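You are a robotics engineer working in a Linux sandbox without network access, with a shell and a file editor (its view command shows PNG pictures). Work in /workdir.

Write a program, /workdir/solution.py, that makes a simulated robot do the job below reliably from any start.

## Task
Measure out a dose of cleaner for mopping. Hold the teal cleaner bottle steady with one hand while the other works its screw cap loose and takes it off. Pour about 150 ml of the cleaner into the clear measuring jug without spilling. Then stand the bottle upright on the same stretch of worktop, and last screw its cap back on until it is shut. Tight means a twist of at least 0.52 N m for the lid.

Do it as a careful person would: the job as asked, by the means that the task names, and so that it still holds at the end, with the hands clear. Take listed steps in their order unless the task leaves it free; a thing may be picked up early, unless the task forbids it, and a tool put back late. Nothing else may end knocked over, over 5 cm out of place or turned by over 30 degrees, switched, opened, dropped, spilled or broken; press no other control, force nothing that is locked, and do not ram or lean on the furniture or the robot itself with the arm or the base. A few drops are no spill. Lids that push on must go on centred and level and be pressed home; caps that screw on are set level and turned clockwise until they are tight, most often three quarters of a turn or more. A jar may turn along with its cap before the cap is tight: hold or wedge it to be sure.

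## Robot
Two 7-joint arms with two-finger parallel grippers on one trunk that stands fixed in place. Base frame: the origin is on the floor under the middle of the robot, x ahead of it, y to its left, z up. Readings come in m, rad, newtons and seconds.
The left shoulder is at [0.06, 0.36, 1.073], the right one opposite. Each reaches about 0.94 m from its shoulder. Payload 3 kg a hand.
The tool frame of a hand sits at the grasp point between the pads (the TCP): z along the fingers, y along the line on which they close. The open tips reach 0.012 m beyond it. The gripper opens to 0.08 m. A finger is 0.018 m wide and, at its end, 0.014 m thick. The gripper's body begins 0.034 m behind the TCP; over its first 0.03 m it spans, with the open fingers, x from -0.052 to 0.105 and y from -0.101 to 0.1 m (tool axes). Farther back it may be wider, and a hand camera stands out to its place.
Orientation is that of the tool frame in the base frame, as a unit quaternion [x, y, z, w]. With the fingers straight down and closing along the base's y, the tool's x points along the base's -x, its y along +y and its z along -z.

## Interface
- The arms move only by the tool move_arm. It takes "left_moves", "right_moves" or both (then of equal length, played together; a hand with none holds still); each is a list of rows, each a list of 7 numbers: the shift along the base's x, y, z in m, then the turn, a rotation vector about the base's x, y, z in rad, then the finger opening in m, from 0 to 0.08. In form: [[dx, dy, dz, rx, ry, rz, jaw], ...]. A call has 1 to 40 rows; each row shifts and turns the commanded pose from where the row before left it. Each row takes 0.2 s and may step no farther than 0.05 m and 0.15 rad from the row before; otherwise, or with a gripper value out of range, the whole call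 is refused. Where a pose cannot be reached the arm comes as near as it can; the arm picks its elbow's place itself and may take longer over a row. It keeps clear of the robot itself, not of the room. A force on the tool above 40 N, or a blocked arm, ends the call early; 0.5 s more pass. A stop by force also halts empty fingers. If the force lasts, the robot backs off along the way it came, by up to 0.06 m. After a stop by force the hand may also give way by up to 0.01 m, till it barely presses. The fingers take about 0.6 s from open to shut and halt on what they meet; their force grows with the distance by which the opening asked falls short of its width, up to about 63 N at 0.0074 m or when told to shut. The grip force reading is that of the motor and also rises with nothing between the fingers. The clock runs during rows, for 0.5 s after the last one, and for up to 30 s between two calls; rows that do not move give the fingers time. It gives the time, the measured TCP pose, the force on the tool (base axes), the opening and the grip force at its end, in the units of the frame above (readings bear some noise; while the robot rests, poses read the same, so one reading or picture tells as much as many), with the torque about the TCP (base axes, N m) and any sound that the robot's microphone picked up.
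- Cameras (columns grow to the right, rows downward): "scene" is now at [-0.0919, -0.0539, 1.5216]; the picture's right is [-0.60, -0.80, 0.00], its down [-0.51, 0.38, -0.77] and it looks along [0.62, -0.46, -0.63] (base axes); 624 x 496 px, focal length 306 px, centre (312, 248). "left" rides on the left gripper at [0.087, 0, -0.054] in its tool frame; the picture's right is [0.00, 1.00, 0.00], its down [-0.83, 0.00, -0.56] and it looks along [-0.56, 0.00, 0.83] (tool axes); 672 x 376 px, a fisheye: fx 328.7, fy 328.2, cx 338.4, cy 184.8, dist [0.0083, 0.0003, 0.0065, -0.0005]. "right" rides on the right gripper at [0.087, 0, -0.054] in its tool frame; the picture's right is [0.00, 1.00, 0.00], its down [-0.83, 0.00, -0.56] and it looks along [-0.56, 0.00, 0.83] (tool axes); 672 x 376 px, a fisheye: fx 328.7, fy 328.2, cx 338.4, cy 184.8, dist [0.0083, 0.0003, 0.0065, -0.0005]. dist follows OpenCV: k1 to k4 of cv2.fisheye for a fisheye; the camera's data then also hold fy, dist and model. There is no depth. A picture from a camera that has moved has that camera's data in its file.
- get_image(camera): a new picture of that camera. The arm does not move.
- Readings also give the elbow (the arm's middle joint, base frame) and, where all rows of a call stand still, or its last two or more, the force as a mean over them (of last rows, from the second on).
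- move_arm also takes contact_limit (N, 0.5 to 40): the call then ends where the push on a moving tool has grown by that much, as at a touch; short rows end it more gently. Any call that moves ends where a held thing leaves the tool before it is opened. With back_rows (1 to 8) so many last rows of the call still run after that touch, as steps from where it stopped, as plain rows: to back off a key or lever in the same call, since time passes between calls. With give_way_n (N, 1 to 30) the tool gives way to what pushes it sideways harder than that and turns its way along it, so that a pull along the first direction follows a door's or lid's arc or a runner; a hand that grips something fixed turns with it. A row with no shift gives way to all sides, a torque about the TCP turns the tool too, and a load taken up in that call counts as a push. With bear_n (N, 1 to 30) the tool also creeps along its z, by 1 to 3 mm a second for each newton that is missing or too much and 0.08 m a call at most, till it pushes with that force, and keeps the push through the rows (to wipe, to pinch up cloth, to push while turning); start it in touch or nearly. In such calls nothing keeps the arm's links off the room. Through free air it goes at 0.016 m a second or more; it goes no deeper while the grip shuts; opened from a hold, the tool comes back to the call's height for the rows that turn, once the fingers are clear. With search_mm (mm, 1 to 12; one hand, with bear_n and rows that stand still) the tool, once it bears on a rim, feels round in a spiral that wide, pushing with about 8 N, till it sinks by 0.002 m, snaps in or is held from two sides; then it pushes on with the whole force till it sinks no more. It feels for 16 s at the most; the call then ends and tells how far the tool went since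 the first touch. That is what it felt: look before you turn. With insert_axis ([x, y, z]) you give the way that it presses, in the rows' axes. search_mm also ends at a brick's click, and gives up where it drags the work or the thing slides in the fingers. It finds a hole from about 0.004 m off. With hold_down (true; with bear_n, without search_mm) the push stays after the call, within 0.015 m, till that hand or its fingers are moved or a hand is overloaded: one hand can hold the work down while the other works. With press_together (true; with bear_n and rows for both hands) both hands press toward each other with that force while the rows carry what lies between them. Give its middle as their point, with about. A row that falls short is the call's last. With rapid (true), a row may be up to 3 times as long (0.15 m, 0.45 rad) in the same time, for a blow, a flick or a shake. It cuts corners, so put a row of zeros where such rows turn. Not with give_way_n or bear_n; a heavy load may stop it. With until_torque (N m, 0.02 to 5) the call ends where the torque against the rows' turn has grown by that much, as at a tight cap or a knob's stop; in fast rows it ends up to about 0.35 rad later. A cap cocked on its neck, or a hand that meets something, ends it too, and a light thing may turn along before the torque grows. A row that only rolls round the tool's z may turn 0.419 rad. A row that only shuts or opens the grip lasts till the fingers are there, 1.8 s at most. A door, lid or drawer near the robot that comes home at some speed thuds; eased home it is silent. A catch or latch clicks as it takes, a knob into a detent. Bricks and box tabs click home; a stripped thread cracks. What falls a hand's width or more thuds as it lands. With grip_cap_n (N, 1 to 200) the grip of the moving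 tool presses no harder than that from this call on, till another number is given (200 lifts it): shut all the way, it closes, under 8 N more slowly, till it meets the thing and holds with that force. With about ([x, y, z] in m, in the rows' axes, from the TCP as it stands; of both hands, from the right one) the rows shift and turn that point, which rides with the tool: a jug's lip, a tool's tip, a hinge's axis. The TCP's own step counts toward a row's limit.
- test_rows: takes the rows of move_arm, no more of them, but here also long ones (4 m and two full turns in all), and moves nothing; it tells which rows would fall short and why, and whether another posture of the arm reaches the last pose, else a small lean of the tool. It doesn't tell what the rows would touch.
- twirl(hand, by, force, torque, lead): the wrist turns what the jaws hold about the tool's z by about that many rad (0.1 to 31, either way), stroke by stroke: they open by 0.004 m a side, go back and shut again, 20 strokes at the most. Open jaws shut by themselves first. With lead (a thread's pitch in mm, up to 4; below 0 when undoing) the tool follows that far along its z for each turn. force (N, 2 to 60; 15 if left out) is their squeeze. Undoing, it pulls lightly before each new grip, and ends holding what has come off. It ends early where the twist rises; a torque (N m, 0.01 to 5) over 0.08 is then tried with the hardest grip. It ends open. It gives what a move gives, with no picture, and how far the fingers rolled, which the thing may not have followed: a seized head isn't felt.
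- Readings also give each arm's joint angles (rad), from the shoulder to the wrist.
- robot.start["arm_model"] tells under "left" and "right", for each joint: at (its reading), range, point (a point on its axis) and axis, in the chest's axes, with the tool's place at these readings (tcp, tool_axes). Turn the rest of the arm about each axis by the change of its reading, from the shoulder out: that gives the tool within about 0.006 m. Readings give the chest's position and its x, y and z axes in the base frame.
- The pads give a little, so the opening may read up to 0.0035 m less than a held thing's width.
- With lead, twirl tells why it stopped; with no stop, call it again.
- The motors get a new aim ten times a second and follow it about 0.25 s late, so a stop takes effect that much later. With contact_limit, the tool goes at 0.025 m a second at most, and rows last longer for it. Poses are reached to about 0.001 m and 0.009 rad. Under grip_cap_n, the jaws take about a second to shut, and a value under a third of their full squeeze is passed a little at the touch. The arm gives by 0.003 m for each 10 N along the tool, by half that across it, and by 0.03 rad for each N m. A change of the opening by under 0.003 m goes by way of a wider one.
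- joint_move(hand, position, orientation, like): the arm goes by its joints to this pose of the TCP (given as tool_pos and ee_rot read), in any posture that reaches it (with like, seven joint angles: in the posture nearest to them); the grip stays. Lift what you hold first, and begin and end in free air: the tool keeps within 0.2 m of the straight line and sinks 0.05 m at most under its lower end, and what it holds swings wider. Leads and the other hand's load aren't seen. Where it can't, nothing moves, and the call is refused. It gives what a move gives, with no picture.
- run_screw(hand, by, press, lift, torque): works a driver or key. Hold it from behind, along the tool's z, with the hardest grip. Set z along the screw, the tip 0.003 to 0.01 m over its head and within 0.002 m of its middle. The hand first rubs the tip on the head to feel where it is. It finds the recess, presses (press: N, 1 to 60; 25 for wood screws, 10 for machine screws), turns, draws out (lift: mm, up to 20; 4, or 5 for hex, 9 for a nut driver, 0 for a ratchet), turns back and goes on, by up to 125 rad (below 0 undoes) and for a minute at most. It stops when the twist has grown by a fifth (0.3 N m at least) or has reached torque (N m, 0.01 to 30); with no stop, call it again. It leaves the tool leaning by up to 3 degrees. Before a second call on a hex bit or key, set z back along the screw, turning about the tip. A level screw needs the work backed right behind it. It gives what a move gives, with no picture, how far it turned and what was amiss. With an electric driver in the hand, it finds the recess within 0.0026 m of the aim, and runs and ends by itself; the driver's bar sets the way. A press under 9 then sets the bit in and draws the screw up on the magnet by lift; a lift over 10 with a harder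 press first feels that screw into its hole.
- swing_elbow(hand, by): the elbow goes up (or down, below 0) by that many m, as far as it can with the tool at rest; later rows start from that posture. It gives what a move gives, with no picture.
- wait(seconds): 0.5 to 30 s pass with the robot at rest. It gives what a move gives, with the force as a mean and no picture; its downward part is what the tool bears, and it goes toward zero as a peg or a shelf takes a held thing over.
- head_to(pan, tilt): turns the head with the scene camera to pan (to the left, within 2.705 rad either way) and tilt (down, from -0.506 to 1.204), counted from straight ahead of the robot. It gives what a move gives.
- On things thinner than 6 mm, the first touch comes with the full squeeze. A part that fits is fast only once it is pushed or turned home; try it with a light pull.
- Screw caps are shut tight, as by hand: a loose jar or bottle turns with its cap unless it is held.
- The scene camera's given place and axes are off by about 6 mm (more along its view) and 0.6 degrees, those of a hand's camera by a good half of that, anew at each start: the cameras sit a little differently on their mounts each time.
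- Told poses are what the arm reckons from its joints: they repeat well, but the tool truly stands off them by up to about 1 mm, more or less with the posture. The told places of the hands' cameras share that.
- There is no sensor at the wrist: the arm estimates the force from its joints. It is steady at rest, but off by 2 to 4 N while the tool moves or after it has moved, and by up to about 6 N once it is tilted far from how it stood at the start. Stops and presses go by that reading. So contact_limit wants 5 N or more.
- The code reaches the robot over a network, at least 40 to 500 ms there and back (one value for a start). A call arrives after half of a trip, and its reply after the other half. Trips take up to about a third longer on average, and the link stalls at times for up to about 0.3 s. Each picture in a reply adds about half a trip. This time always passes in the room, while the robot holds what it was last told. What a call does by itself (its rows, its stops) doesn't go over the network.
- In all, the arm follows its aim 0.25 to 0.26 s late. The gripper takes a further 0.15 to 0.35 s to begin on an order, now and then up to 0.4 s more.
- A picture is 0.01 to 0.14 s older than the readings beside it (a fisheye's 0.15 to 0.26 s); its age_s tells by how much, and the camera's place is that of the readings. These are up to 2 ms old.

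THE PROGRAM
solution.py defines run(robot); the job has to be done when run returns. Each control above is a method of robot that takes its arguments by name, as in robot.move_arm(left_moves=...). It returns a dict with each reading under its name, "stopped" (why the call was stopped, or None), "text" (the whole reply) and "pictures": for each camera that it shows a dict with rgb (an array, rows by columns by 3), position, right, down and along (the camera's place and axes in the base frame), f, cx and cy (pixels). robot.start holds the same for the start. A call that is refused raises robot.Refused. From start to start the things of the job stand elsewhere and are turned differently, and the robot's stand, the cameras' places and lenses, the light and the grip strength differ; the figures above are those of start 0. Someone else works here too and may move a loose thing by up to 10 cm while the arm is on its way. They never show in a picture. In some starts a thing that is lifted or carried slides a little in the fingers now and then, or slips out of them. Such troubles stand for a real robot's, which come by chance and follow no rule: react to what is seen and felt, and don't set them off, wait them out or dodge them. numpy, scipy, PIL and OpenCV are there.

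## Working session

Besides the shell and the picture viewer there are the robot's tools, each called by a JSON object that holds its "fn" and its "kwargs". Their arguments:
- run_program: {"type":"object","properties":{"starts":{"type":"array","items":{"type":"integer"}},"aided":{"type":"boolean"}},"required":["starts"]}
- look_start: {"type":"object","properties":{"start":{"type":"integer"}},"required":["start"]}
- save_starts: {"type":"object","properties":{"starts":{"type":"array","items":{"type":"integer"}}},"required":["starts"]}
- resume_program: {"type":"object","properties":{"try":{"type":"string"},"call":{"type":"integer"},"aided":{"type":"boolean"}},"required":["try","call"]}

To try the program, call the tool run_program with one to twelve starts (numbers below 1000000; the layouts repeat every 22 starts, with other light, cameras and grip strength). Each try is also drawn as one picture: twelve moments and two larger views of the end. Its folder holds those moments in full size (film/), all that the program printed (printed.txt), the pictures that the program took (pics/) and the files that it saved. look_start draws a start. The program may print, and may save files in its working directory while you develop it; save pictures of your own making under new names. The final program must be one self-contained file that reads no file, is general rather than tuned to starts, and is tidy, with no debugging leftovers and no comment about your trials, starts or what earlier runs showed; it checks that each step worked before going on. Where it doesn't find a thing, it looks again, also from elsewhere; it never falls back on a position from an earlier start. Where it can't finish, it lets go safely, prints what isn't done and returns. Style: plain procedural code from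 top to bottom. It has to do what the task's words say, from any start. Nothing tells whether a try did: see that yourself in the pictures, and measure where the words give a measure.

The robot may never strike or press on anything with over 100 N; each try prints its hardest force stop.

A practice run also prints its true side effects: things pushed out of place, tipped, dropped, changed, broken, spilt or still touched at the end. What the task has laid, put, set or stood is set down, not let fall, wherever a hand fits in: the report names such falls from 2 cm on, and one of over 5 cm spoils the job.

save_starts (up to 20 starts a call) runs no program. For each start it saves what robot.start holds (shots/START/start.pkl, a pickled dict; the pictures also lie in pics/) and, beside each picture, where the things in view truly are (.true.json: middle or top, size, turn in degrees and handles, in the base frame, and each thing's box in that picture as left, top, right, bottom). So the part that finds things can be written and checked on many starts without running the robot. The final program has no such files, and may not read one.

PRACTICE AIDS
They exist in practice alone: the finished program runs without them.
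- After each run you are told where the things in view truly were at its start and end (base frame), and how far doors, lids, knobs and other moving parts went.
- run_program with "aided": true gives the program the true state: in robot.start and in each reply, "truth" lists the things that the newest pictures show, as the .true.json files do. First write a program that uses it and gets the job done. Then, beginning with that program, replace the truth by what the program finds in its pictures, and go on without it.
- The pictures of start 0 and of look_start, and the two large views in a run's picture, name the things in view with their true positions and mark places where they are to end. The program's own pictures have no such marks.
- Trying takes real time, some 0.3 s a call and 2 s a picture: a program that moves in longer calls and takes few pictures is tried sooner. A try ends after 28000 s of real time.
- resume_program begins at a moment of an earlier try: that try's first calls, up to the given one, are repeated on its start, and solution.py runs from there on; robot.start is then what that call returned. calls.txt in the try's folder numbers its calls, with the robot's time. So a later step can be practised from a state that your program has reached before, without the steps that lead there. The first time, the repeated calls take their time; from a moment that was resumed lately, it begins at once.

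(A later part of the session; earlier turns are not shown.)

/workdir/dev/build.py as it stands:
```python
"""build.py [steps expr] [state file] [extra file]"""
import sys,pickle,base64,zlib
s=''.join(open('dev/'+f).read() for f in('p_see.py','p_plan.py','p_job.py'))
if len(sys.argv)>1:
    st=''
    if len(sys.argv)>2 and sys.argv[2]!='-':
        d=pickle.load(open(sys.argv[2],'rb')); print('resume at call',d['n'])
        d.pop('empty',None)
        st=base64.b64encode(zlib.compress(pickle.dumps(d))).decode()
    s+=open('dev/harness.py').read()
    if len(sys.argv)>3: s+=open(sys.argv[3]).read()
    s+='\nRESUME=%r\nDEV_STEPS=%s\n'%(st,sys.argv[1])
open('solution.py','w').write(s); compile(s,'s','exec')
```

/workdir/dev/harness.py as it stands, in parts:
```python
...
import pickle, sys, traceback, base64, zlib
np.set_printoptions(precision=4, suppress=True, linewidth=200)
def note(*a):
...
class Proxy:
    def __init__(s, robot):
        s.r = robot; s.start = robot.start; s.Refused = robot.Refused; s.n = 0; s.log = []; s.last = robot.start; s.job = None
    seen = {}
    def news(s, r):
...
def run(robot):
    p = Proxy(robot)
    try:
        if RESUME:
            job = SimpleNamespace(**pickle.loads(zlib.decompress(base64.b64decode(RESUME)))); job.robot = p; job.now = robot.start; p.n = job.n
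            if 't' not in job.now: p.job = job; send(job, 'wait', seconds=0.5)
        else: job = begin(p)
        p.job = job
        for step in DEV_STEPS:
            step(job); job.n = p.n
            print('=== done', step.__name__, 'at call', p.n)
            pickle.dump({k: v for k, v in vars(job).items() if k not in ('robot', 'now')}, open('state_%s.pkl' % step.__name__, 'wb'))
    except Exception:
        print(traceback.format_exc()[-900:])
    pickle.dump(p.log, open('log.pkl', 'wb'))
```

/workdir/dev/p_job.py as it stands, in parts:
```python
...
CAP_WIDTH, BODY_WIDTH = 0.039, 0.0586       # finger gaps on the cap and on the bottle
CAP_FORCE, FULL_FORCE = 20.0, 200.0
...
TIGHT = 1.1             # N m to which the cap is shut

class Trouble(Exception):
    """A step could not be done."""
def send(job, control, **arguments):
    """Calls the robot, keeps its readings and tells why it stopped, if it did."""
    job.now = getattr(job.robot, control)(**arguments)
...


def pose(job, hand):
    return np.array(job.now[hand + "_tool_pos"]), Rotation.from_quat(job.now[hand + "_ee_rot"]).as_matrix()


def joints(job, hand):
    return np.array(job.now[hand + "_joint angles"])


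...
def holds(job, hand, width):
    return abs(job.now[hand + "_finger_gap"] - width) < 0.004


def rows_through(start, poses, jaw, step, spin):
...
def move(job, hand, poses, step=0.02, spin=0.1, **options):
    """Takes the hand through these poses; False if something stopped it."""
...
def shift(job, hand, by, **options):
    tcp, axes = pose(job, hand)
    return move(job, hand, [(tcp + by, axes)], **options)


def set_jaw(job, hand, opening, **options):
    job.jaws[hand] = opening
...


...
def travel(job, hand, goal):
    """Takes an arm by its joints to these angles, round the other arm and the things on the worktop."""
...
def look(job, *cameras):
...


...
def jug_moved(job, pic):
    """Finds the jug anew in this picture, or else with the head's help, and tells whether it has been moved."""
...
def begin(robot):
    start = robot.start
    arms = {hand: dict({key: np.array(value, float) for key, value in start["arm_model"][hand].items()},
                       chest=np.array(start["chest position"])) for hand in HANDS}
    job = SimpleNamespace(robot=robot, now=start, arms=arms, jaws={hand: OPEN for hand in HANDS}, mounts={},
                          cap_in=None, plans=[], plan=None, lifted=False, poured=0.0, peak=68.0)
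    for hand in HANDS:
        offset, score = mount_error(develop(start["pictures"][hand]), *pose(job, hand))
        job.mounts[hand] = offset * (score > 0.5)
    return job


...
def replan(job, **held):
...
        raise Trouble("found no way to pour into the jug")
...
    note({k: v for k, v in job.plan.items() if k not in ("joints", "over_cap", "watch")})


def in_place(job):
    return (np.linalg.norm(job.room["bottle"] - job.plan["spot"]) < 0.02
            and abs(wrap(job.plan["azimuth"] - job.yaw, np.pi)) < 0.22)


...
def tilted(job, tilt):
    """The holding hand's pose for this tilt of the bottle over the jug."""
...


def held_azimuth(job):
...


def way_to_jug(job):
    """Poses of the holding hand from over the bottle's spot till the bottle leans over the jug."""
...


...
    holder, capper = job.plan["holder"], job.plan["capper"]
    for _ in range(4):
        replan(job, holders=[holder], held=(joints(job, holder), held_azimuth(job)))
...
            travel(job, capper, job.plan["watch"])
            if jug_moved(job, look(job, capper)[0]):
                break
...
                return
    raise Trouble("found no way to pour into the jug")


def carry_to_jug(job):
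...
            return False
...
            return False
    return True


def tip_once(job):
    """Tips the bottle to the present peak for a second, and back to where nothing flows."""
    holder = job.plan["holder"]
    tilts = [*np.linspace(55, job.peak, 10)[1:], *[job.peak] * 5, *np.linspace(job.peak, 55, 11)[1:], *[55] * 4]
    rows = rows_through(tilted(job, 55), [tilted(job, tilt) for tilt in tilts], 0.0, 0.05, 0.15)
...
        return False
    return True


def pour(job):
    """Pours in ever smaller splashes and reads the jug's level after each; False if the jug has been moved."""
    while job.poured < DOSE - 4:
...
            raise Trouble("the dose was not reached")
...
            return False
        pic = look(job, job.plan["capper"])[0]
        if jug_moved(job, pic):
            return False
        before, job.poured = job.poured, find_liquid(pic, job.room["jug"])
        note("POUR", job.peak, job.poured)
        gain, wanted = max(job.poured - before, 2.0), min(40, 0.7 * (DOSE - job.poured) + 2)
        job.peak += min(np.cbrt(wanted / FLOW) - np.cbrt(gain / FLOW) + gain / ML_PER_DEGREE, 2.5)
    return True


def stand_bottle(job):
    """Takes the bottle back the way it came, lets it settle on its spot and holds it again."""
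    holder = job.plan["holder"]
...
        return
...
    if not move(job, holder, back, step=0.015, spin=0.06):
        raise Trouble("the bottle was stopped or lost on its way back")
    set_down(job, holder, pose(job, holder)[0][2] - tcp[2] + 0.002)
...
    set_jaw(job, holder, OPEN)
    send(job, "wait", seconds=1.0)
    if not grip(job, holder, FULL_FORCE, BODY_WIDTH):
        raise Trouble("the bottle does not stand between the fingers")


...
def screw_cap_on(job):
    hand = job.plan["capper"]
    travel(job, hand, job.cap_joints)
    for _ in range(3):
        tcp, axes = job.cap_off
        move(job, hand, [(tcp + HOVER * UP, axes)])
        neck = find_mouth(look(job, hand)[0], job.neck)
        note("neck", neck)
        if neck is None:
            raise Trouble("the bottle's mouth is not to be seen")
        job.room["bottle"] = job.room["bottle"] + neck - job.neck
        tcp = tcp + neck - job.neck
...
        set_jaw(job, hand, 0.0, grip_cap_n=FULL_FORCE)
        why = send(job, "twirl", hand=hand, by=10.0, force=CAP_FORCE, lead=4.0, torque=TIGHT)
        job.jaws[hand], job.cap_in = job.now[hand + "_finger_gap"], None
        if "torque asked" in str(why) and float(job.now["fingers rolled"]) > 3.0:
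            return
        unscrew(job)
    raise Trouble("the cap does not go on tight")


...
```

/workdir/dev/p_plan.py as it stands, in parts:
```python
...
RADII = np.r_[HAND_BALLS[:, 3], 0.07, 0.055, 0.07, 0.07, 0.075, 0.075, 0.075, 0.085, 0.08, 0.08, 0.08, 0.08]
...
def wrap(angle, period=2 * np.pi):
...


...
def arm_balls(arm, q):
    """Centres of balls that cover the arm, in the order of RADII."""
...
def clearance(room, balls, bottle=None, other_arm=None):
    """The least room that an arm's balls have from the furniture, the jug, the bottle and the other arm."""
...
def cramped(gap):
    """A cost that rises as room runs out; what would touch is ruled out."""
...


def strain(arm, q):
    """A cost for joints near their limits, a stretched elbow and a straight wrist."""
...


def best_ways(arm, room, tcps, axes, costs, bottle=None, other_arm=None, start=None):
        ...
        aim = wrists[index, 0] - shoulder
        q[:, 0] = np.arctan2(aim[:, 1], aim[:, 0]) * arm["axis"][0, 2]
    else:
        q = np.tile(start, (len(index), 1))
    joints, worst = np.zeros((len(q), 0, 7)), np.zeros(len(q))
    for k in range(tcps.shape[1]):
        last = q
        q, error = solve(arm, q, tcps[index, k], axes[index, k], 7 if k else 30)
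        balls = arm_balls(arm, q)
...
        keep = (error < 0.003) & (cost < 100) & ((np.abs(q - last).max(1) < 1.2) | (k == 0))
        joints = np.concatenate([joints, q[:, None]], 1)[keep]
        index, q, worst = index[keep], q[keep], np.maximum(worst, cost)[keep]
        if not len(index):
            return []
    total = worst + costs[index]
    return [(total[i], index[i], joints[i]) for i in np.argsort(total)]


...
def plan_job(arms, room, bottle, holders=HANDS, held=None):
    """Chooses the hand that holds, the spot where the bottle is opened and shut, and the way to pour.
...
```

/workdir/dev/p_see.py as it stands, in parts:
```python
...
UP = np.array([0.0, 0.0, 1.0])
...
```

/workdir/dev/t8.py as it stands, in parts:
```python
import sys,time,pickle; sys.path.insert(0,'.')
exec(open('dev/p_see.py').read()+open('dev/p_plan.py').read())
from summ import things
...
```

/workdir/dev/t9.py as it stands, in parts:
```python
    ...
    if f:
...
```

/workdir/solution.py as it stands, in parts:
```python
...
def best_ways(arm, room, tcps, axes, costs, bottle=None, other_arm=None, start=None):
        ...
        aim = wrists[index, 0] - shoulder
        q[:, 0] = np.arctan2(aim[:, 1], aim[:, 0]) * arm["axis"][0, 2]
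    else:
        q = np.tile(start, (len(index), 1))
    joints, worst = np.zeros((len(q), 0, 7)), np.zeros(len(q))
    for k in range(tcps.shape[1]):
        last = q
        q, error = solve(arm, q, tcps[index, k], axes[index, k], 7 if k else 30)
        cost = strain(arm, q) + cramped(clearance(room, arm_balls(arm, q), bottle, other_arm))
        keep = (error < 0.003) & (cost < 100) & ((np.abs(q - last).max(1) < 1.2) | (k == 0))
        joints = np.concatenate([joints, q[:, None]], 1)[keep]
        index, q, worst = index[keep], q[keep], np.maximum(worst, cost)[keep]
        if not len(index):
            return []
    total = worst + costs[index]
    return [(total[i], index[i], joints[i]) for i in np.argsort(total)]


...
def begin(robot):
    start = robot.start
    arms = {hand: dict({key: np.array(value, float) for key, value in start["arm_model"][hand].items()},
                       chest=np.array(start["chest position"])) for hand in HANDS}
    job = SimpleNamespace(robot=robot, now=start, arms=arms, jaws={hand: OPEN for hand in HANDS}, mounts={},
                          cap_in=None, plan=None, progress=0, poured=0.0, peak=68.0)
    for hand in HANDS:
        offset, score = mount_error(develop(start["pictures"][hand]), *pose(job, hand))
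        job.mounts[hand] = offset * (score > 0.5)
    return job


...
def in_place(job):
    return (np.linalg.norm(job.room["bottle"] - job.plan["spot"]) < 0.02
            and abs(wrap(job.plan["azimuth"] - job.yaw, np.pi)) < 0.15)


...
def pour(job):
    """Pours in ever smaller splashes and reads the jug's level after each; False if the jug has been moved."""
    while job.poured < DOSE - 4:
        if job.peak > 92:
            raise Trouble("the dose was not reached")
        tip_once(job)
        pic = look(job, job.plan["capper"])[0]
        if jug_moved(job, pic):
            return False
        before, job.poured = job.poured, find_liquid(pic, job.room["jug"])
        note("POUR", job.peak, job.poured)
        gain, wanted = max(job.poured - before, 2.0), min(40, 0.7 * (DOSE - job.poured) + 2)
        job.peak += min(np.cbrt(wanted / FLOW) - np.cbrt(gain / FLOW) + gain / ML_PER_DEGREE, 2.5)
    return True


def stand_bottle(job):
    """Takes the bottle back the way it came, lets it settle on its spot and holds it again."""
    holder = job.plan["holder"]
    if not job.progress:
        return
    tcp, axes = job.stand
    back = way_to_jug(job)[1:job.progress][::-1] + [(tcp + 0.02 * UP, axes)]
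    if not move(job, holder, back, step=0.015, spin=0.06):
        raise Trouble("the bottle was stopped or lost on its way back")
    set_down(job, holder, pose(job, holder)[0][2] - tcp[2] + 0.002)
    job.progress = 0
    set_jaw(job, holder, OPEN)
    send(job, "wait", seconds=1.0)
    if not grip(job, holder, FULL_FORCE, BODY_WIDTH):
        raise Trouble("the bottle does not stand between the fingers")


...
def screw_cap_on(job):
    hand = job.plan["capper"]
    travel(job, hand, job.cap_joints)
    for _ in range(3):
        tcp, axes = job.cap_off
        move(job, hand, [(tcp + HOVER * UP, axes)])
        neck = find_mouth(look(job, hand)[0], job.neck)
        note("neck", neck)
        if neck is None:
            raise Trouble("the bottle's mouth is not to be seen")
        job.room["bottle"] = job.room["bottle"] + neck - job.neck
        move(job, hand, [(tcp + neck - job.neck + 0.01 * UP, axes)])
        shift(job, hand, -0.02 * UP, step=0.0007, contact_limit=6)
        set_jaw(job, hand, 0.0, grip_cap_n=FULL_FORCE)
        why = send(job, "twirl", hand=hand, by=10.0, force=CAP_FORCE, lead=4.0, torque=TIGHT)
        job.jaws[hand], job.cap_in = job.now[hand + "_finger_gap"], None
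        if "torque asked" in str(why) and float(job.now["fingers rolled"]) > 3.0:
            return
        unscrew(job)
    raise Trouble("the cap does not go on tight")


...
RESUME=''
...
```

```bash
cd /workdir && python3 - <<'EOF'
s=open('dev/p_plan.py').read()
old='''        cost = strain(arm, q) + cramped(clearance(room, arm_balls(arm, q), bottle, other_arm))
'''
new='''        balls = arm_balls(arm, q)
        fellow = (np.linalg.norm(balls - shoulder * [1, -1, 1], axis=-1) - RADII).min(1) - 0.145
        cost = strain(arm, q) + cramped(np.minimum(clearance(room, balls, bottle, other_arm), fellow))
'''
assert old in s; s=s.replace(old,new)
open('dev/p_plan.py','w').write(s)

s=open('dev/p_job.py').read()
def rep(old,new):
    global s
    assert s.count(old)==1,old
    s=s.replace(old,new)
rep('''    return job.now["stopped"]
''','''    return job.now["stopped"] or ("out of reach" if "out of reach" in job.now["text"] else None)
''')
rep('''abs(wrap(job.plan["azimuth"] - job.yaw, np.pi)) < 0.15)''','''abs(wrap(job.plan["azimuth"] - job.yaw, np.pi)) < 0.22)''')
rep('''cap_in=None, plan=None, progress=0, poured''','''cap_in=None, plans=[], plan=None, lifted=False, poured''')
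rep('''    plans = plan_job(job.arms, job.room, job.room["bottle"], **held)
    if not plans:
        raise Trouble("found no way to pour into the jug")
    job.plan = plans[0]
''','''    job.plans = plan_job(job.arms, job.room, job.room["bottle"], **held)
    if not job.plans:
        raise Trouble("found no way to pour into the jug")
    job.plan = job.plans[0]
''')
a=s.index('def carry_to_jug(job):'); b=s.index('def pour(job):')
s=s[:a]+'''def prepare_pour(job):
    """Brings the watching hand into place, for a way to pour that the robot says it can follow."""
    holder, capper = job.plan["holder"], job.plan["capper"]
    for _ in range(4):
        replan(job, holders=[holder], held=(joints(job, holder), held_azimuth(job)))
        for job.plan in job.plans:
            travel(job, capper, job.plan["watch"])
            if jug_moved(job, look(job, capper)[0]):
                break
            way = way_to_jug(job) + [tilted(job, tilt) for tilt in range(60, STEEPEST + 1, 5)]
            rows = rows_through(pose(job, holder), way, 0.0, 1.0, 1.0)
            if "fall short" not in job.robot.test_rows(**{holder + "_moves": rows})["text"]:
                return
    raise Trouble("found no way to pour into the jug")


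def carry_to_jug(job):
    """Carries the open bottle low over the worktop, with an eye on the jug; False if it doesn't get there."""
    holder, way = job.plan["holder"], way_to_jug(job)
    job.lifted = True
    for stage in (way[:3], way[3:6], way[6:]):
        if not move(job, holder, stage, step=0.015, spin=0.06) or not holds(job, holder, BODY_WIDTH):
            return False
        if jug_moved(job, look(job, job.plan["capper"])[0]):
            return False
    return True


def tip_once(job):
    """Tips the bottle to the present peak for a second, and back to where nothing flows."""
    holder = job.plan["holder"]
    tilts = [*np.linspace(55, job.peak, 10)[1:], *[job.peak] * 5, *np.linspace(job.peak, 55, 11)[1:], *[55] * 4]
    rows = rows_through(tilted(job, 55), [tilted(job, tilt) for tilt in tilts], 0.0, 0.05, 0.15)
    if send(job, "move_arm", **{holder + "_moves": rows}):
        move(job, holder, [tilted(job, 55)], step=0.03, spin=0.14)
        return False
    return True


'''+s[b:]
rep('''        if job.peak > 92:
            raise Trouble("the dose was not reached")
        tip_once(job)
        pic = look(job, job.plan["capper"])[0]
        if jug_moved(job, pic):
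            return False
''','''        if job.peak > STEEPEST:
            raise Trouble("the dose was not reached")
        if not tip_once(job):
            return False
        pic = look(job, job.plan["capper"])[0]
        if jug_moved(job, pic):
            return False
''')
rep('''    if not job.progress:
        return
    tcp, axes = job.stand
    back = way_to_jug(job)[1:job.progress][::-1] + [(tcp + 0.02 * UP, axes)]
''','''    if not job.lifted:
        return
    way, (at, turned), (tcp, axes) = way_to_jug(job), pose(job, holder), job.stand
    nearest = np.argmin([np.linalg.norm(p - at) + np.linalg.norm(a - turned) for p, a in way])
    back = way[nearest:0:-1] + [(tcp + 0.02 * UP, axes)]
''')
rep("    job.progress = 0\n","    job.lifted = False\n")
rep('''    holder = job.plan["holder"]
    for _ in range(4):
        if carry_to_jug(job) and pour(job):
            return
        stand_bottle(job)
        replan(job, holders=[holder], held=(joints(job, holder), held_azimuth(job)))
    raise Trouble("the jug does not stay in one place")
''','''    for _ in range(4):
        prepare_pour(job)
        if carry_to_jug(job) and pour(job):
            return
        stand_bottle(job)
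    raise Trouble("the pour was cut short again and again")
''')
rep('''        move(job, hand, [(tcp + neck - job.neck + 0.01 * UP, axes)])
        shift(job, hand, -0.02 * UP, step=0.0007, contact_limit=6)
        set_jaw(job, hand, 0.0, grip_cap_n=FULL_FORCE)
''','''        tcp = tcp + neck - job.neck
        move(job, hand, [(tcp + 0.012 * UP, axes)])
        move(job, hand, [(tcp - 0.006 * UP, axes)], step=0.001, contact_limit=12)
        set_jaw(job, hand, 0.0, grip_cap_n=FULL_FORCE)
''')
rep("TIGHT = 1.1 ","STEEPEST = 90           # degrees\nTIGHT = 1.1 ")
open('dev/p_job.py','w').write(s)
EOF
python3 dev/t9.py | cut -c1-75; python3 dev/build.py STEPS
```

```text
0 left 1.15 (0.58,-0.28) a7 h-105 watch [-0.17 -0.02  0.23] fetch right 0.1
1 right 1.21 (0.61,0.22) a-14 h29 watch [0.03 0.15 0.25] fetch left 0.13 pi
2 right 1.08 (0.61,0.31) a-14 h29 watch [-0.09  0.12  0.25] fetch left 0.14
3 right 0.97 (0.66,0.21) a-30 h59 watch [-0.15  0.09  0.23] fetch left 0.06
4 right 1.09 (0.66,0.14) a-37 h29 watch [-0.09  0.12  0.25] fetch left 0.08
5 right 1.06 (0.61,0.08) a-52 h14 watch [-0.07  0.19  0.25] fetch left 0.03
6 right 1.10 (0.66,0.21) a-30 h59 watch [-0.11  0.1   0.25] fetch left 0.07
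7 right 1.16 (0.61,0.20) a-29 h14 watch [0.09 0.12 0.25] fetch left 0.05 pi
8 right 1.07 (0.66,0.21) a-29 h14 watch [-0.07  0.16  0.23] fetch left 0.10
9 right 1.16 (0.61,0.23) a-22 h45 watch [-0.06  0.14  0.25] fetch left 0.03
10 right 1.15 (0.66,0.21) a-30 h59 watch [-0.09  0.12  0.25] fetch left 0.3
11 right 1.03 (0.66,0.21) a-29 h14 watch [-0.07  0.19  0.25] fetch left 0.0
12 left 0.96 (0.61,0.03) a45 h-45 watch [-0.12 -0.12  0.23] fetch right 0.2
13 right 1.10 (0.61,0.20) a-29 h14 watch [-0.06  0.14  0.25] fetch left 0.0
14 right 1.08 (0.61,0.21) a-29 h14 watch [0.07 0.19 0.25] fetch left 0.07 p
15 right 1.08 (0.61,-0.04) a-75 h14 watch [0.03 0.18 0.27] fetch right 0.06
16 left 1.10 (0.61,-0.01) a30 h-59 watch [-0.17 -0.06  0.27] fetch right 0.
17 right 1.06 (0.66,0.12) a-45 h45 watch [-0.1   0.18  0.25] fetch left 0.0
18 right 1.03 (0.61,0.23) a-30 h59 watch [-0.15  0.09  0.23] fetch left 0.0
19 right 1.08 (0.61,0.23) a-29 h14 watch [0.03 0.18 0.27] fetch left 0.09 p
20 right 1.09 (0.61,0.18) a-37 h29 watch [-0.13  0.13  0.27] fetch left 0.1
21 right 1.11 (0.61,0.17) a-37 h29 watch [0.03 0.15 0.25] fetch left 0.08 p
```

```bash
cd /workdir && python3 - <<'EOF'
s=open('dev/harness.py').read()
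s=s.replace("np.set_printoptions(","import builtins\nTRACE = []\ndef print(*a, **k): TRACE.append(' '.join(str(x) for x in a))\nnp.set_printoptions(",1)
s=s.replace("            s.last = r\n","            s.last = r; s.calls.append(dict(n=s.n, name=name, who=who, args=k, **{a: b for a, b in r.items() if a not in ('pictures',)}))\n")
s=s.replace("s.log = [];","s.log = []; s.calls = [];")
s=s.replace("    pickle.dump(p.log, open('log.pkl', 'wb'))","""    pickle.dump(p.log, open('log.pkl', 'wb')); pickle.dump(p.calls, open('calls.pkl', 'wb'))
    open('trace.txt', 'w').write('\\n'.join(TRACE) + '\\n')
    builtins.print('ml', [round(float(l.split()[2])) for l in TRACE if l.strip().startswith('POUR')], '|', TRACE[-1][-300:])""")
s=s.replace("    try:\n        if RESUME:","    TRACE.clear()\n    try:\n        if RESUME:")
open('dev/harness.py','w').write(s)
EOF
python3 dev/build.py STEPS
```

```text
(no output)
```

{"fn": "run_program", "kwargs": {"starts": [0,3,5,6,7,8], "aided": true}}

```text
start 0: the program ran to its end; ended at 250 s after 86 calls; force stops 0; side effects: none; picture: runs/019_start0/film.png
truly, at the start (base frame, m): cleaner bottle middle [0.555, -0.268, 1.034], turned -58.0 degrees; measuring jug middle [0.499, -0.516, 0.982], turned 47.0 degrees; left tea point worktop top [0.644, -0.541, 0.91], turned -135.0 degrees; lid middle [0.555, -0.268, 1.149], turned -58.0 degrees
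truly, at the end (base frame, m): cleaner bottle middle [0.576, -0.287, 1.034], turned 12.0 degrees; measuring jug middle [0.499, -0.516, 0.982], turned 47.0 degrees; left tea point worktop top [0.644, -0.541, 0.91], turned -135.0 degrees; lid middle [0.576, -0.287, 1.149], turned 72.0 degrees; kettle switch middle [0.676, -0.485, 0.948], turned to 0.0 degrees (shut 0.0, open 14.0); kettle lid middle [0.782, -0.517, 1.125], turned to -0.0 degrees (shut 0.0, open 82.0); kettle middle [0.762, -0.537, 1.024], turned -135.0 degrees; kettle base middle [0.784, -0.514, 0.921], turned -135.0 degrees
truly, parts that move: kettle lid turns from 0 (shut) to 82 (open) degrees: -0 at the start, -0 to -0 on the way, -0 at the end; kettle switch turns from 0 (shut) to 14 (open) degrees: 0 at the start, 0 to 0 on the way, 0 at the end
ml [0, 0, 0, 0, 5, 15, 71, 105, 147] | === done let_go at call 86

start 3: the program ran to its end; ended at 266 s after 95 calls; force stops 0; side effects: none; picture: runs/019_start3/film.png
truly, at the start (base frame, m): cleaner bottle middle [0.677, 0.274, 1.034], turned -63.0 degrees; measuring jug middle [0.805, -0.14, 0.982], turned 169.0 degrees; left tea point worktop top [0.888, 0.072, 0.91], turned -90.0 degrees; lid middle [0.677, 0.274, 1.149], turned -63.0 degrees
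truly, at the end (base frame, m): cleaner bottle middle [0.655, 0.243, 1.034], turned -22.0 degrees; measuring jug middle [0.805, -0.14, 0.982], turned 169.0 degrees; left tea point worktop top [0.888, 0.072, 0.91], turned -90.0 degrees; lid middle [0.655, 0.243, 1.149], turned 86.0 degrees; kettle lid middle [0.969, 0.187, 1.125], turned to -0.0 degrees (shut 0.0, open 82.0); kettle switch middle [0.871, 0.135, 0.948], turned to 0.0 degrees (shut 0.0, open 14.0); kettle middle [0.968, 0.159, 1.024], turned -90.0 degrees; kettle base middle [0.968, 0.19, 0.921], turned -90.0 degrees
truly, parts that move: kettle lid turns from 0 (shut) to 82 (open) degrees: -0 at the start, -0 to -0 on the way, -0 at the end; kettle switch turns from 0 (shut) to 14 (open) degrees: 0 at the start, 0 to 0 on the way, 0 at the end
ml [0, 0, 0, 0, 5, 15, 61, 112, 142, 150] | === done let_go at call 95

start 5: the program ran to its end; ended at 264 s after 88 calls; force stops 0; side effects: none; picture: runs/019_start5/film.png
truly, at the start (base frame, m): cleaner bottle middle [0.575, 0.141, 1.034], turned -34.0 degrees; measuring jug middle [0.751, -0.083, 0.982], turned -49.0 degrees; left tea point worktop top [0.838, 0.122, 0.91], turned -90.0 degrees; lid middle [0.575, 0.141, 1.149], turned -34.0 degrees; kettle lid middle [0.919, 0.237, 1.125], turned to -0.0 degrees (shut 0.0, open 82.0); kettle switch middle [0.821, 0.185, 0.948], turned to 0.0 degrees (shut 0.0, open 14.0)
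truly, at the end (base frame, m): cleaner bottle middle [0.608, 0.087, 1.034], turned -53.0 degrees; measuring jug middle [0.751, -0.083, 0.982], turned -49.0 degrees; left tea point worktop top [0.838, 0.122, 0.91], turned -90.0 degrees; lid middle [0.608, 0.087, 1.149], turned 68.0 degrees; kettle switch middle [0.821, 0.185, 0.948], turned to 0.0 degrees (shut 0.0, open 14.0); kettle lid middle [0.919, 0.237, 1.125], turned to -0.0 degrees (shut 0.0, open 82.0); kettle middle [0.918, 0.209, 1.024], turned -90.0 degrees; kettle base middle [0.918, 0.24, 0.921], turned -90.0 degrees
truly, parts that move: kettle lid turns from 0 (shut) to 82 (open) degrees: -0 at the start, -0 to -0 on the way, -0 at the end; kettle switch turns from 0 (shut) to 14 (open) degrees: 0 at the start, 0 to 0 on the way, 0 at the end
ml [0, 0, 0, 0, 6, 15, 71, 122, 148] | === done let_go at call 88

start 6: the program ran to its end; ended at 277 s after 90 calls; force stops 0; side effects: none; picture: runs/019_start6/film.png
truly, at the start (base frame, m): cleaner bottle middle [0.614, 0.323, 1.034], turned 112.0 degrees; measuring jug middle [0.789, -0.092, 0.982], turned -11.0 degrees; left tea point worktop top [0.888, 0.072, 0.91], turned -90.0 degrees; lid middle [0.614, 0.323, 1.149], turned 112.0 degrees
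truly, at the end (base frame, m): cleaner bottle middle [0.664, 0.234, 1.034], turned 159.0 degrees; measuring jug middle [0.789, -0.092, 0.982], turned -11.0 degrees; left tea point worktop top [0.888, 0.072, 0.91], turned -90.0 degrees; lid middle [0.664, 0.234, 1.149], turned -122.0 degrees; kettle lid middle [0.969, 0.187, 1.125], turned to -0.0 degrees (shut 0.0, open 82.0); kettle switch middle [0.871, 0.135, 0.948], turned to 0.0 degrees (shut 0.0, open 14.0); kettle middle [0.968, 0.159, 1.024], turned -90.0 degrees; kettle base middle [0.968, 0.19, 0.921], turned -90.0 degrees
truly, parts that move: kettle lid turns from 0 (shut) to 82 (open) degrees: -0 at the start, -0 to -0 on the way, -0 at the end; kettle switch turns from 0 (shut) to 14 (open) degrees: 0 at the start, 0 to 0 on the way, 0 at the end
ml [0, 0, 0, 0, 5, 41, 52, 118, 152] | === done let_go at call 90

start 7: the program ran to its end; ended at 281 s after 94 calls; force stops 0; side effects: none; picture: runs/019_start7/film.png
truly, at the start (base frame, m): cleaner bottle middle [0.591, 0.196, 1.034], turned -178.0 degrees; measuring jug middle [0.624, -0.063, 0.982], turned 102.0 degrees; left tea point worktop top [0.838, 0.122, 0.91], turned -90.0 degrees; lid middle [0.591, 0.196, 1.149], turned -178.0 degrees
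truly, at the end (base frame, m): cleaner bottle middle [0.611, 0.173, 1.034], turned 148.0 degrees; measuring jug middle [0.624, -0.063, 0.982], turned 102.0 degrees; left tea point worktop top [0.838, 0.122, 0.91], turned -90.0 degrees; lid middle [0.611, 0.173, 1.149], turned -119.0 degrees; kettle switch middle [0.821, 0.185, 0.948], turned to 0.0 degrees (shut 0.0, open 14.0); kettle lid middle [0.919, 0.237, 1.125], turned to -0.0 degrees (shut 0.0, open 82.0); kettle middle [0.918, 0.209, 1.024], turned -90.0 degrees; kettle base middle [0.918, 0.24, 0.921], turned -90.0 degrees
truly, parts that move: kettle lid turns from 0 (shut) to 82 (open) degrees: -0 at the start, -0 to -0 on the way, -0 at the end; kettle switch turns from 0 (shut) to 14 (open) degrees: 0 at the start, 0 to 0 on the way, 0 at the end
ml [0, 0, 0, 0, 4, 15, 56, 114, 143, 149] | === done let_go at call 94

start 8: the program ran to its end; ended at 274 s after 93 calls; force stops 0; side effects: none; picture: runs/019_start8/film.png
truly, at the start (base frame, m): cleaner bottle middle [0.677, 0.331, 1.034], turned -150.0 degrees; measuring jug middle [0.654, -0.172, 0.982], turned -9.0 degrees; left tea point worktop top [0.838, 0.072, 0.91], turned -90.0 degrees; lid middle [0.677, 0.331, 1.149], turned -150.0 degrees
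truly, at the end (base frame, m): cleaner bottle middle [0.666, 0.158, 1.034], turned 139.0 degrees; measuring jug middle [0.654, -0.172, 0.982], turned -9.0 degrees; left tea point worktop top [0.838, 0.072, 0.91], turned -90.0 degrees; lid middle [0.666, 0.158, 1.149], turned -93.0 degrees; kettle switch middle [0.821, 0.135, 0.948], turned to 0.0 degrees (shut 0.0, open 14.0); kettle lid middle [0.919, 0.187, 1.125], turned to -0.0 degrees (shut 0.0, open 82.0); kettle middle [0.918, 0.159, 1.024], turned -90.0 degrees; kettle base middle [0.918, 0.19, 0.921], turned -90.0 degrees
truly, parts that move: kettle lid turns from 0 (shut) to 82 (open) degrees: -0 at the start, -0 to -0 on the way, -0 at the end; kettle switch turns from 0 (shut) to 14 (open) degrees: 0 at the start, 0 to 0 on the way, 0 at the end
ml [0, 0, 0, 0, 4, 16, 61, 109, 154] | === done let_go at call 93
```

{"fn": "run_program", "kwargs": {"starts": [9,10,11,12,13,14,15,16], "aided": true}}

```text
start 9: the program ran to its end; ended at 192 s after 67 calls; force stops 0; side effects: floor cleaner tipped; floor cleaner on the floor; spilled 199 ml or g; floor cleaner/cap is still touched; something was spilt; picture: runs/020_start9/film.png
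truly, at the start (base frame, m): cleaner bottle middle [0.602, 0.193, 1.034], turned 176.0 degrees; measuring jug middle [0.649, -0.077, 0.982], turned -17.0 degrees; left tea point worktop top [0.838, 0.122, 0.91], turned -90.0 degrees; lid middle [0.602, 0.193, 1.149], turned 176.0 degrees; kettle lid middle [0.919, 0.237, 1.125], turned to -0.0 degrees (shut 0.0, open 82.0)
truly, at the end (base frame, m): cleaner bottle middle [0.15, 0.289, 0.042], turned 55.0 degrees; measuring jug middle [0.649, -0.077, 0.982], turned -17.0 degrees; left tea point worktop top [0.838, 0.122, 0.91], turned -90.0 degrees; lid middle [0.579, 0.064, 1.158], turned -29.0 degrees; kettle switch middle [0.821, 0.185, 0.948], turned to 0.0 degrees (shut 0.0, open 14.0); kettle lid middle [0.919, 0.237, 1.125], turned to -0.0 degrees (shut 0.0, open 82.0); kettle middle [0.918, 0.209, 1.024], turned -90.0 degrees; kettle base middle [0.918, 0.24, 0.921], turned -90.0 degrees
truly, parts that move: kettle lid turns from 0 (shut) to 82 (open) degrees: -0 at the start, -0 to -0 on the way, -0 at the end; kettle switch turns from 0 (shut) to 14 (open) degrees: 0 at the start, 0 to 0 on the way, 0 at the end
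ml [0, 0, 0, 0, 7, 19, 71, 130, 153] | Traceback (most recent call last):
  File "solution.py", line 1180, in run
    step(job); job.n = p.n
    ~~~~^^^^^
  File "solution.py", line 1066, in stand_bottle
    raise Trouble("the bottle was stopped or lost on its way back")
<run_path>.Trouble: the bottle was stopped or lost on its way back

start 10: the program ran to its end; ended at 276 s after 88 calls; force stops 0; side effects: none; picture: runs/020_start10/film.png
truly, at the start (base frame, m): cleaner bottle middle [0.841, 0.405, 1.034], turned 42.0 degrees; measuring jug middle [0.722, -0.107, 0.982], turned -150.0 degrees; left tea point worktop top [0.888, 0.072, 0.91], turned -90.0 degrees; lid middle [0.841, 0.405, 1.149], turned 42.0 degrees
truly, at the end (base frame, m): cleaner bottle middle [0.661, 0.187, 1.034], turned -28.0 degrees; measuring jug middle [0.722, -0.107, 0.982], turned -150.0 degrees; left tea point worktop top [0.888, 0.072, 0.91], turned -90.0 degrees; lid middle [0.661, 0.187, 1.149], turned 62.0 degrees; kettle lid middle [0.969, 0.187, 1.125], turned to -0.0 degrees (shut 0.0, open 82.0); kettle switch middle [0.871, 0.135, 0.948], turned to 0.0 degrees (shut 0.0, open 14.0); kettle middle [0.968, 0.159, 1.024], turned -90.0 degrees; kettle base middle [0.968, 0.19, 0.921], turned -90.0 degrees
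truly, parts that move: kettle lid turns from 0 (shut) to 82 (open) degrees: -0 at the start, -0 to -0 on the way, -0 at the end; kettle switch turns from 0 (shut) to 14 (open) degrees: 0 at the start, 0 to 0 on the way, 0 at the end
ml [0, 0, 0, 0, 3, 15, 48, 104, 154] | === done let_go at call 88

start 11: the program ran to its end; ended at 285 s after 97 calls; force stops 0; side effects: none; picture: runs/020_start11/film.png
truly, at the start (base frame, m): cleaner bottle middle [0.701, 0.341, 1.034], turned -177.0 degrees; measuring jug middle [0.66, -0.18, 0.982], turned 36.0 degrees; left tea point worktop top [0.838, 0.072, 0.91], turned -90.0 degrees; lid middle [0.701, 0.341, 1.149], turned -177.0 degrees
truly, at the end (base frame, m): cleaner bottle middle [0.606, 0.095, 1.034], turned 127.0 degrees; measuring jug middle [0.66, -0.18, 0.982], turned 36.0 degrees; left tea point worktop top [0.838, 0.072, 0.91], turned -90.0 degrees; lid middle [0.606, 0.095, 1.149], turned -85.0 degrees; kettle switch middle [0.821, 0.135, 0.948], turned to 0.0 degrees (shut 0.0, open 14.0); kettle lid middle [0.919, 0.187, 1.125], turned to -0.0 degrees (shut 0.0, open 82.0); kettle middle [0.918, 0.159, 1.024], turned -90.0 degrees; kettle base middle [0.918, 0.19, 0.921], turned -90.0 degrees
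truly, parts that move: kettle lid turns from 0 (shut) to 82 (open) degrees: -0 at the start, -0 to -0 on the way, -0 at the end; kettle switch turns from 0 (shut) to 14 (open) degrees: 0 at the start, 0 to 0 on the way, 0 at the end
ml [0, 0, 0, 0, 5, 16, 57, 118, 145, 155] | === done let_go at call 97

start 12: the program ran to its end; ended at 287 s after 92 calls; force stops 0; side effects: none; picture: runs/020_start12/film.png
truly, at the start (base frame, m): cleaner bottle middle [0.713, 0.04, 1.034], turned 38.0 degrees; measuring jug middle [0.684, -0.224, 0.982], turned -175.0 degrees; left tea point worktop top [0.838, -0.078, 0.91], turned -90.0 degrees; lid middle [0.713, 0.04, 1.149], turned 38.0 degrees; kettle lid middle [0.919, 0.037, 1.125], turned to -0.0 degrees (shut 0.0, open 82.0)
truly, at the end (base frame, m): cleaner bottle middle [0.61, 0.04, 1.034], turned 37.0 degrees; measuring jug middle [0.684, -0.224, 0.982], turned -175.0 degrees; left tea point worktop top [0.838, -0.078, 0.91], turned -90.0 degrees; lid middle [0.61, 0.04, 1.149], turned 91.0 degrees; kettle switch middle [0.821, -0.015, 0.948], turned to 0.0 degrees (shut 0.0, open 14.0); kettle lid middle [0.919, 0.037, 1.125], turned to -0.0 degrees (shut 0.0, open 82.0); kettle middle [0.918, 0.009, 1.024], turned -90.0 degrees; kettle base middle [0.918, 0.04, 0.921], turned -90.0 degrees
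truly, parts that move: kettle lid turns from 0 (shut) to 82 (open) degrees: -0 at the start, -0 to -0 on the way, -0 at the end; kettle switch turns from 0 (shut) to 14 (open) degrees: 0 at the start, 0 to 0 on the way, 0 at the end
ml [0, 0, 0, 0, 5, 15, 55, 103, 140, 157] | === done let_go at call 92

start 13: the program ran to its end; ended at 277 s after 94 calls; force stops 0; side effects: none; picture: runs/020_start13/film.png
truly, at the start (base frame, m): cleaner bottle middle [0.674, 0.163, 1.034], turned 7.0 degrees; measuring jug middle [0.679, -0.073, 0.982], turned 88.0 degrees; left tea point worktop top [0.838, 0.122, 0.91], turned -90.0 degrees; lid middle [0.674, 0.163, 1.149], turned 7.0 degrees; kettle lid middle [0.919, 0.237, 1.125], turned to -0.0 degrees (shut 0.0, open 82.0)
truly, at the end (base frame, m): cleaner bottle middle [0.611, 0.174, 1.034], turned -30.0 degrees; measuring jug middle [0.679, -0.073, 0.982], turned 88.0 degrees; left tea point worktop top [0.838, 0.122, 0.91], turned -90.0 degrees; lid middle [0.611, 0.174, 1.149], turned 85.0 degrees; kettle switch middle [0.821, 0.185, 0.948], turned to 0.0 degrees (shut 0.0, open 14.0); kettle lid middle [0.919, 0.237, 1.125], turned to -0.0 degrees (shut 0.0, open 82.0); kettle middle [0.918, 0.209, 1.024], turned -90.0 degrees; kettle base middle [0.918, 0.24, 0.921], turned -90.0 degrees; kitchen roll middle [0.875, -0.098, 1.025], turned 180.0 degrees
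truly, parts that move: kettle lid turns from 0 (shut) to 82 (open) degrees: -0 at the start, -0 to -0 on the way, -0 at the end; kettle switch turns from 0 (shut) to 14 (open) degrees: 0 at the start, 0 to 0 on the way, 0 at the end
ml [0, 0, 0, 1, 7, 22, 61, 126, 133, 144, 184] | === done let_go at call 94

start 14: the program ran to its end; ended at 277 s after 99 calls; force stops 0; side effects: none; picture: runs/020_start14/film.png
truly, at the start (base frame, m): cleaner bottle middle [0.586, 0.273, 1.034], turned 108.0 degrees; measuring jug middle [0.603, -0.157, 0.982], turned 99.0 degrees; left tea point worktop top [0.838, 0.072, 0.91], turned -90.0 degrees; lid middle [0.586, 0.273, 1.149], turned 108.0 degrees
truly, at the end (base frame, m): cleaner bottle middle [0.604, 0.09, 1.034], turned 128.0 degrees; measuring jug middle [0.603, -0.157, 0.982], turned 98.0 degrees; left tea point worktop top [0.838, 0.072, 0.91], turned -90.0 degrees; lid middle [0.604, 0.09, 1.149], turned -111.0 degrees; kettle switch middle [0.821, 0.135, 0.948], turned to 0.0 degrees (shut 0.0, open 14.0); kettle lid middle [0.919, 0.187, 1.125], turned to -0.0 degrees (shut 0.0, open 82.0); kettle middle [0.918, 0.159, 1.024], turned -90.0 degrees; kettle base middle [0.918, 0.19, 0.921], turned -90.0 degrees
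truly, parts that move: kettle lid turns from 0 (shut) to 82 (open) degrees: -0 at the start, -0 to -0 on the way, -0 at the end; kettle switch turns from 0 (shut) to 14 (open) degrees: 0 at the start, 0 to 0 on the way, 0 at the end
ml [0, 0, 0, 0, 5, 15, 53, 109, 135, 161] | === done let_go at call 99

start 15: the program ran to its end; ended at 145 s after 55 calls; force stops 0; side effects: floor cleaner is still touched; floor cleaner/cap is still touched; picture: runs/020_start15/film.png
truly, at the start (base frame, m): cleaner bottle middle [0.595, 0.021, 1.034], turned 68.0 degrees; measuring jug middle [0.727, -0.209, 0.982], turned 92.0 degrees; left tea point worktop top [0.838, 0.122, 0.91], turned -90.0 degrees; lid middle [0.595, 0.021, 1.149], turned 68.0 degrees; kettle lid middle [0.919, 0.237, 1.125], turned to -0.0 degrees (shut 0.0, open 82.0); kettle switch middle [0.821, 0.185, 0.948], turned to 0.0 degrees (shut 0.0, open 14.0)
truly, at the end (base frame, m): cleaner bottle middle [0.605, -0.014, 1.034], turned 123.0 degrees; measuring jug middle [0.727, -0.209, 0.982], turned 92.0 degrees; left tea point worktop top [0.838, 0.122, 0.91], turned -90.0 degrees; lid middle [0.753, -0.045, 1.18], turned 51.0 degrees; kitchen roll middle [0.968, -0.098, 1.025], turned 180.0 degrees; kettle switch middle [0.821, 0.185, 0.948], turned to 0.0 degrees (shut 0.0, open 14.0); kettle middle [0.918, 0.209, 1.024], turned -90.0 degrees; kettle base middle [0.918, 0.24, 0.921], turned -90.0 degrees
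truly, parts that move: kettle lid turns from 0 (shut) to 82 (open) degrees: -0 at the start, -0 to -0 on the way, -0 at the end; kettle switch turns from 0 (shut) to 14 (open) degrees: 0 at the start, 0 to 0 on the way, 0 at the end
ml [] | b, holders=[holder], held=(joints(job, holder), held_azimuth(job)))
    ~~~~~~^^^^^^^^^^^^^^^^^^^^^^^^^^^^^^^^^^^^^^^^^^^^^^^^^^^^^^^^^^^^^^^^^^^^^^
  File "solution.py", line 873, in replan
    raise Trouble("found no way to pour into the jug")
<run_path>.Trouble: found no way to pour into the jug

start 16: the program ran to its end; ended at 283 s after 88 calls; force stops 0; side effects: none; picture: runs/020_start16/film.png
truly, at the start (base frame, m): cleaner bottle middle [0.629, -0.018, 1.034], turned -135.0 degrees; measuring jug middle [0.885, -0.166, 0.982], turned -154.0 degrees; left tea point worktop top [0.838, 0.122, 0.91], turned -90.0 degrees; lid middle [0.629, -0.018, 1.149], turned -135.0 degrees
truly, at the end (base frame, m): cleaner bottle middle [0.614, -0.018, 1.034], turned -150.0 degrees; measuring jug middle [0.885, -0.166, 0.982], turned -154.0 degrees; left tea point worktop top [0.838, 0.122, 0.91], turned -90.0 degrees; lid middle [0.614, -0.018, 1.149], turned -63.0 degrees; kettle switch middle [0.821, 0.185, 0.948], turned to 0.0 degrees (shut 0.0, open 14.0); kettle lid middle [0.919, 0.237, 1.125], turned to -0.0 degrees (shut 0.0, open 82.0); kettle middle [0.918, 0.209, 1.024], turned -90.0 degrees
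truly, parts that move: kettle switch turns from 0 (shut) to 14 (open) degrees: 0 at the start, 0 to 0 on the way, 0 at the end; kettle lid turns from 0 (shut) to 82 (open) degrees: -0 at the start, -0 to -0 on the way, -0 at the end; tap spout turns from 0 (shut) to 60 (open) degrees: 0 at the start, 0 to 0 on the way, 0 at the end; tap lever turns from 0 (shut) to 40 (open) degrees: -0 at the start, -0 to -0 on the way, -0 at the end
ml [0, 0, 0, 0, 5, 16, 61, 112, 145, 155] | === done let_go at call 88
```

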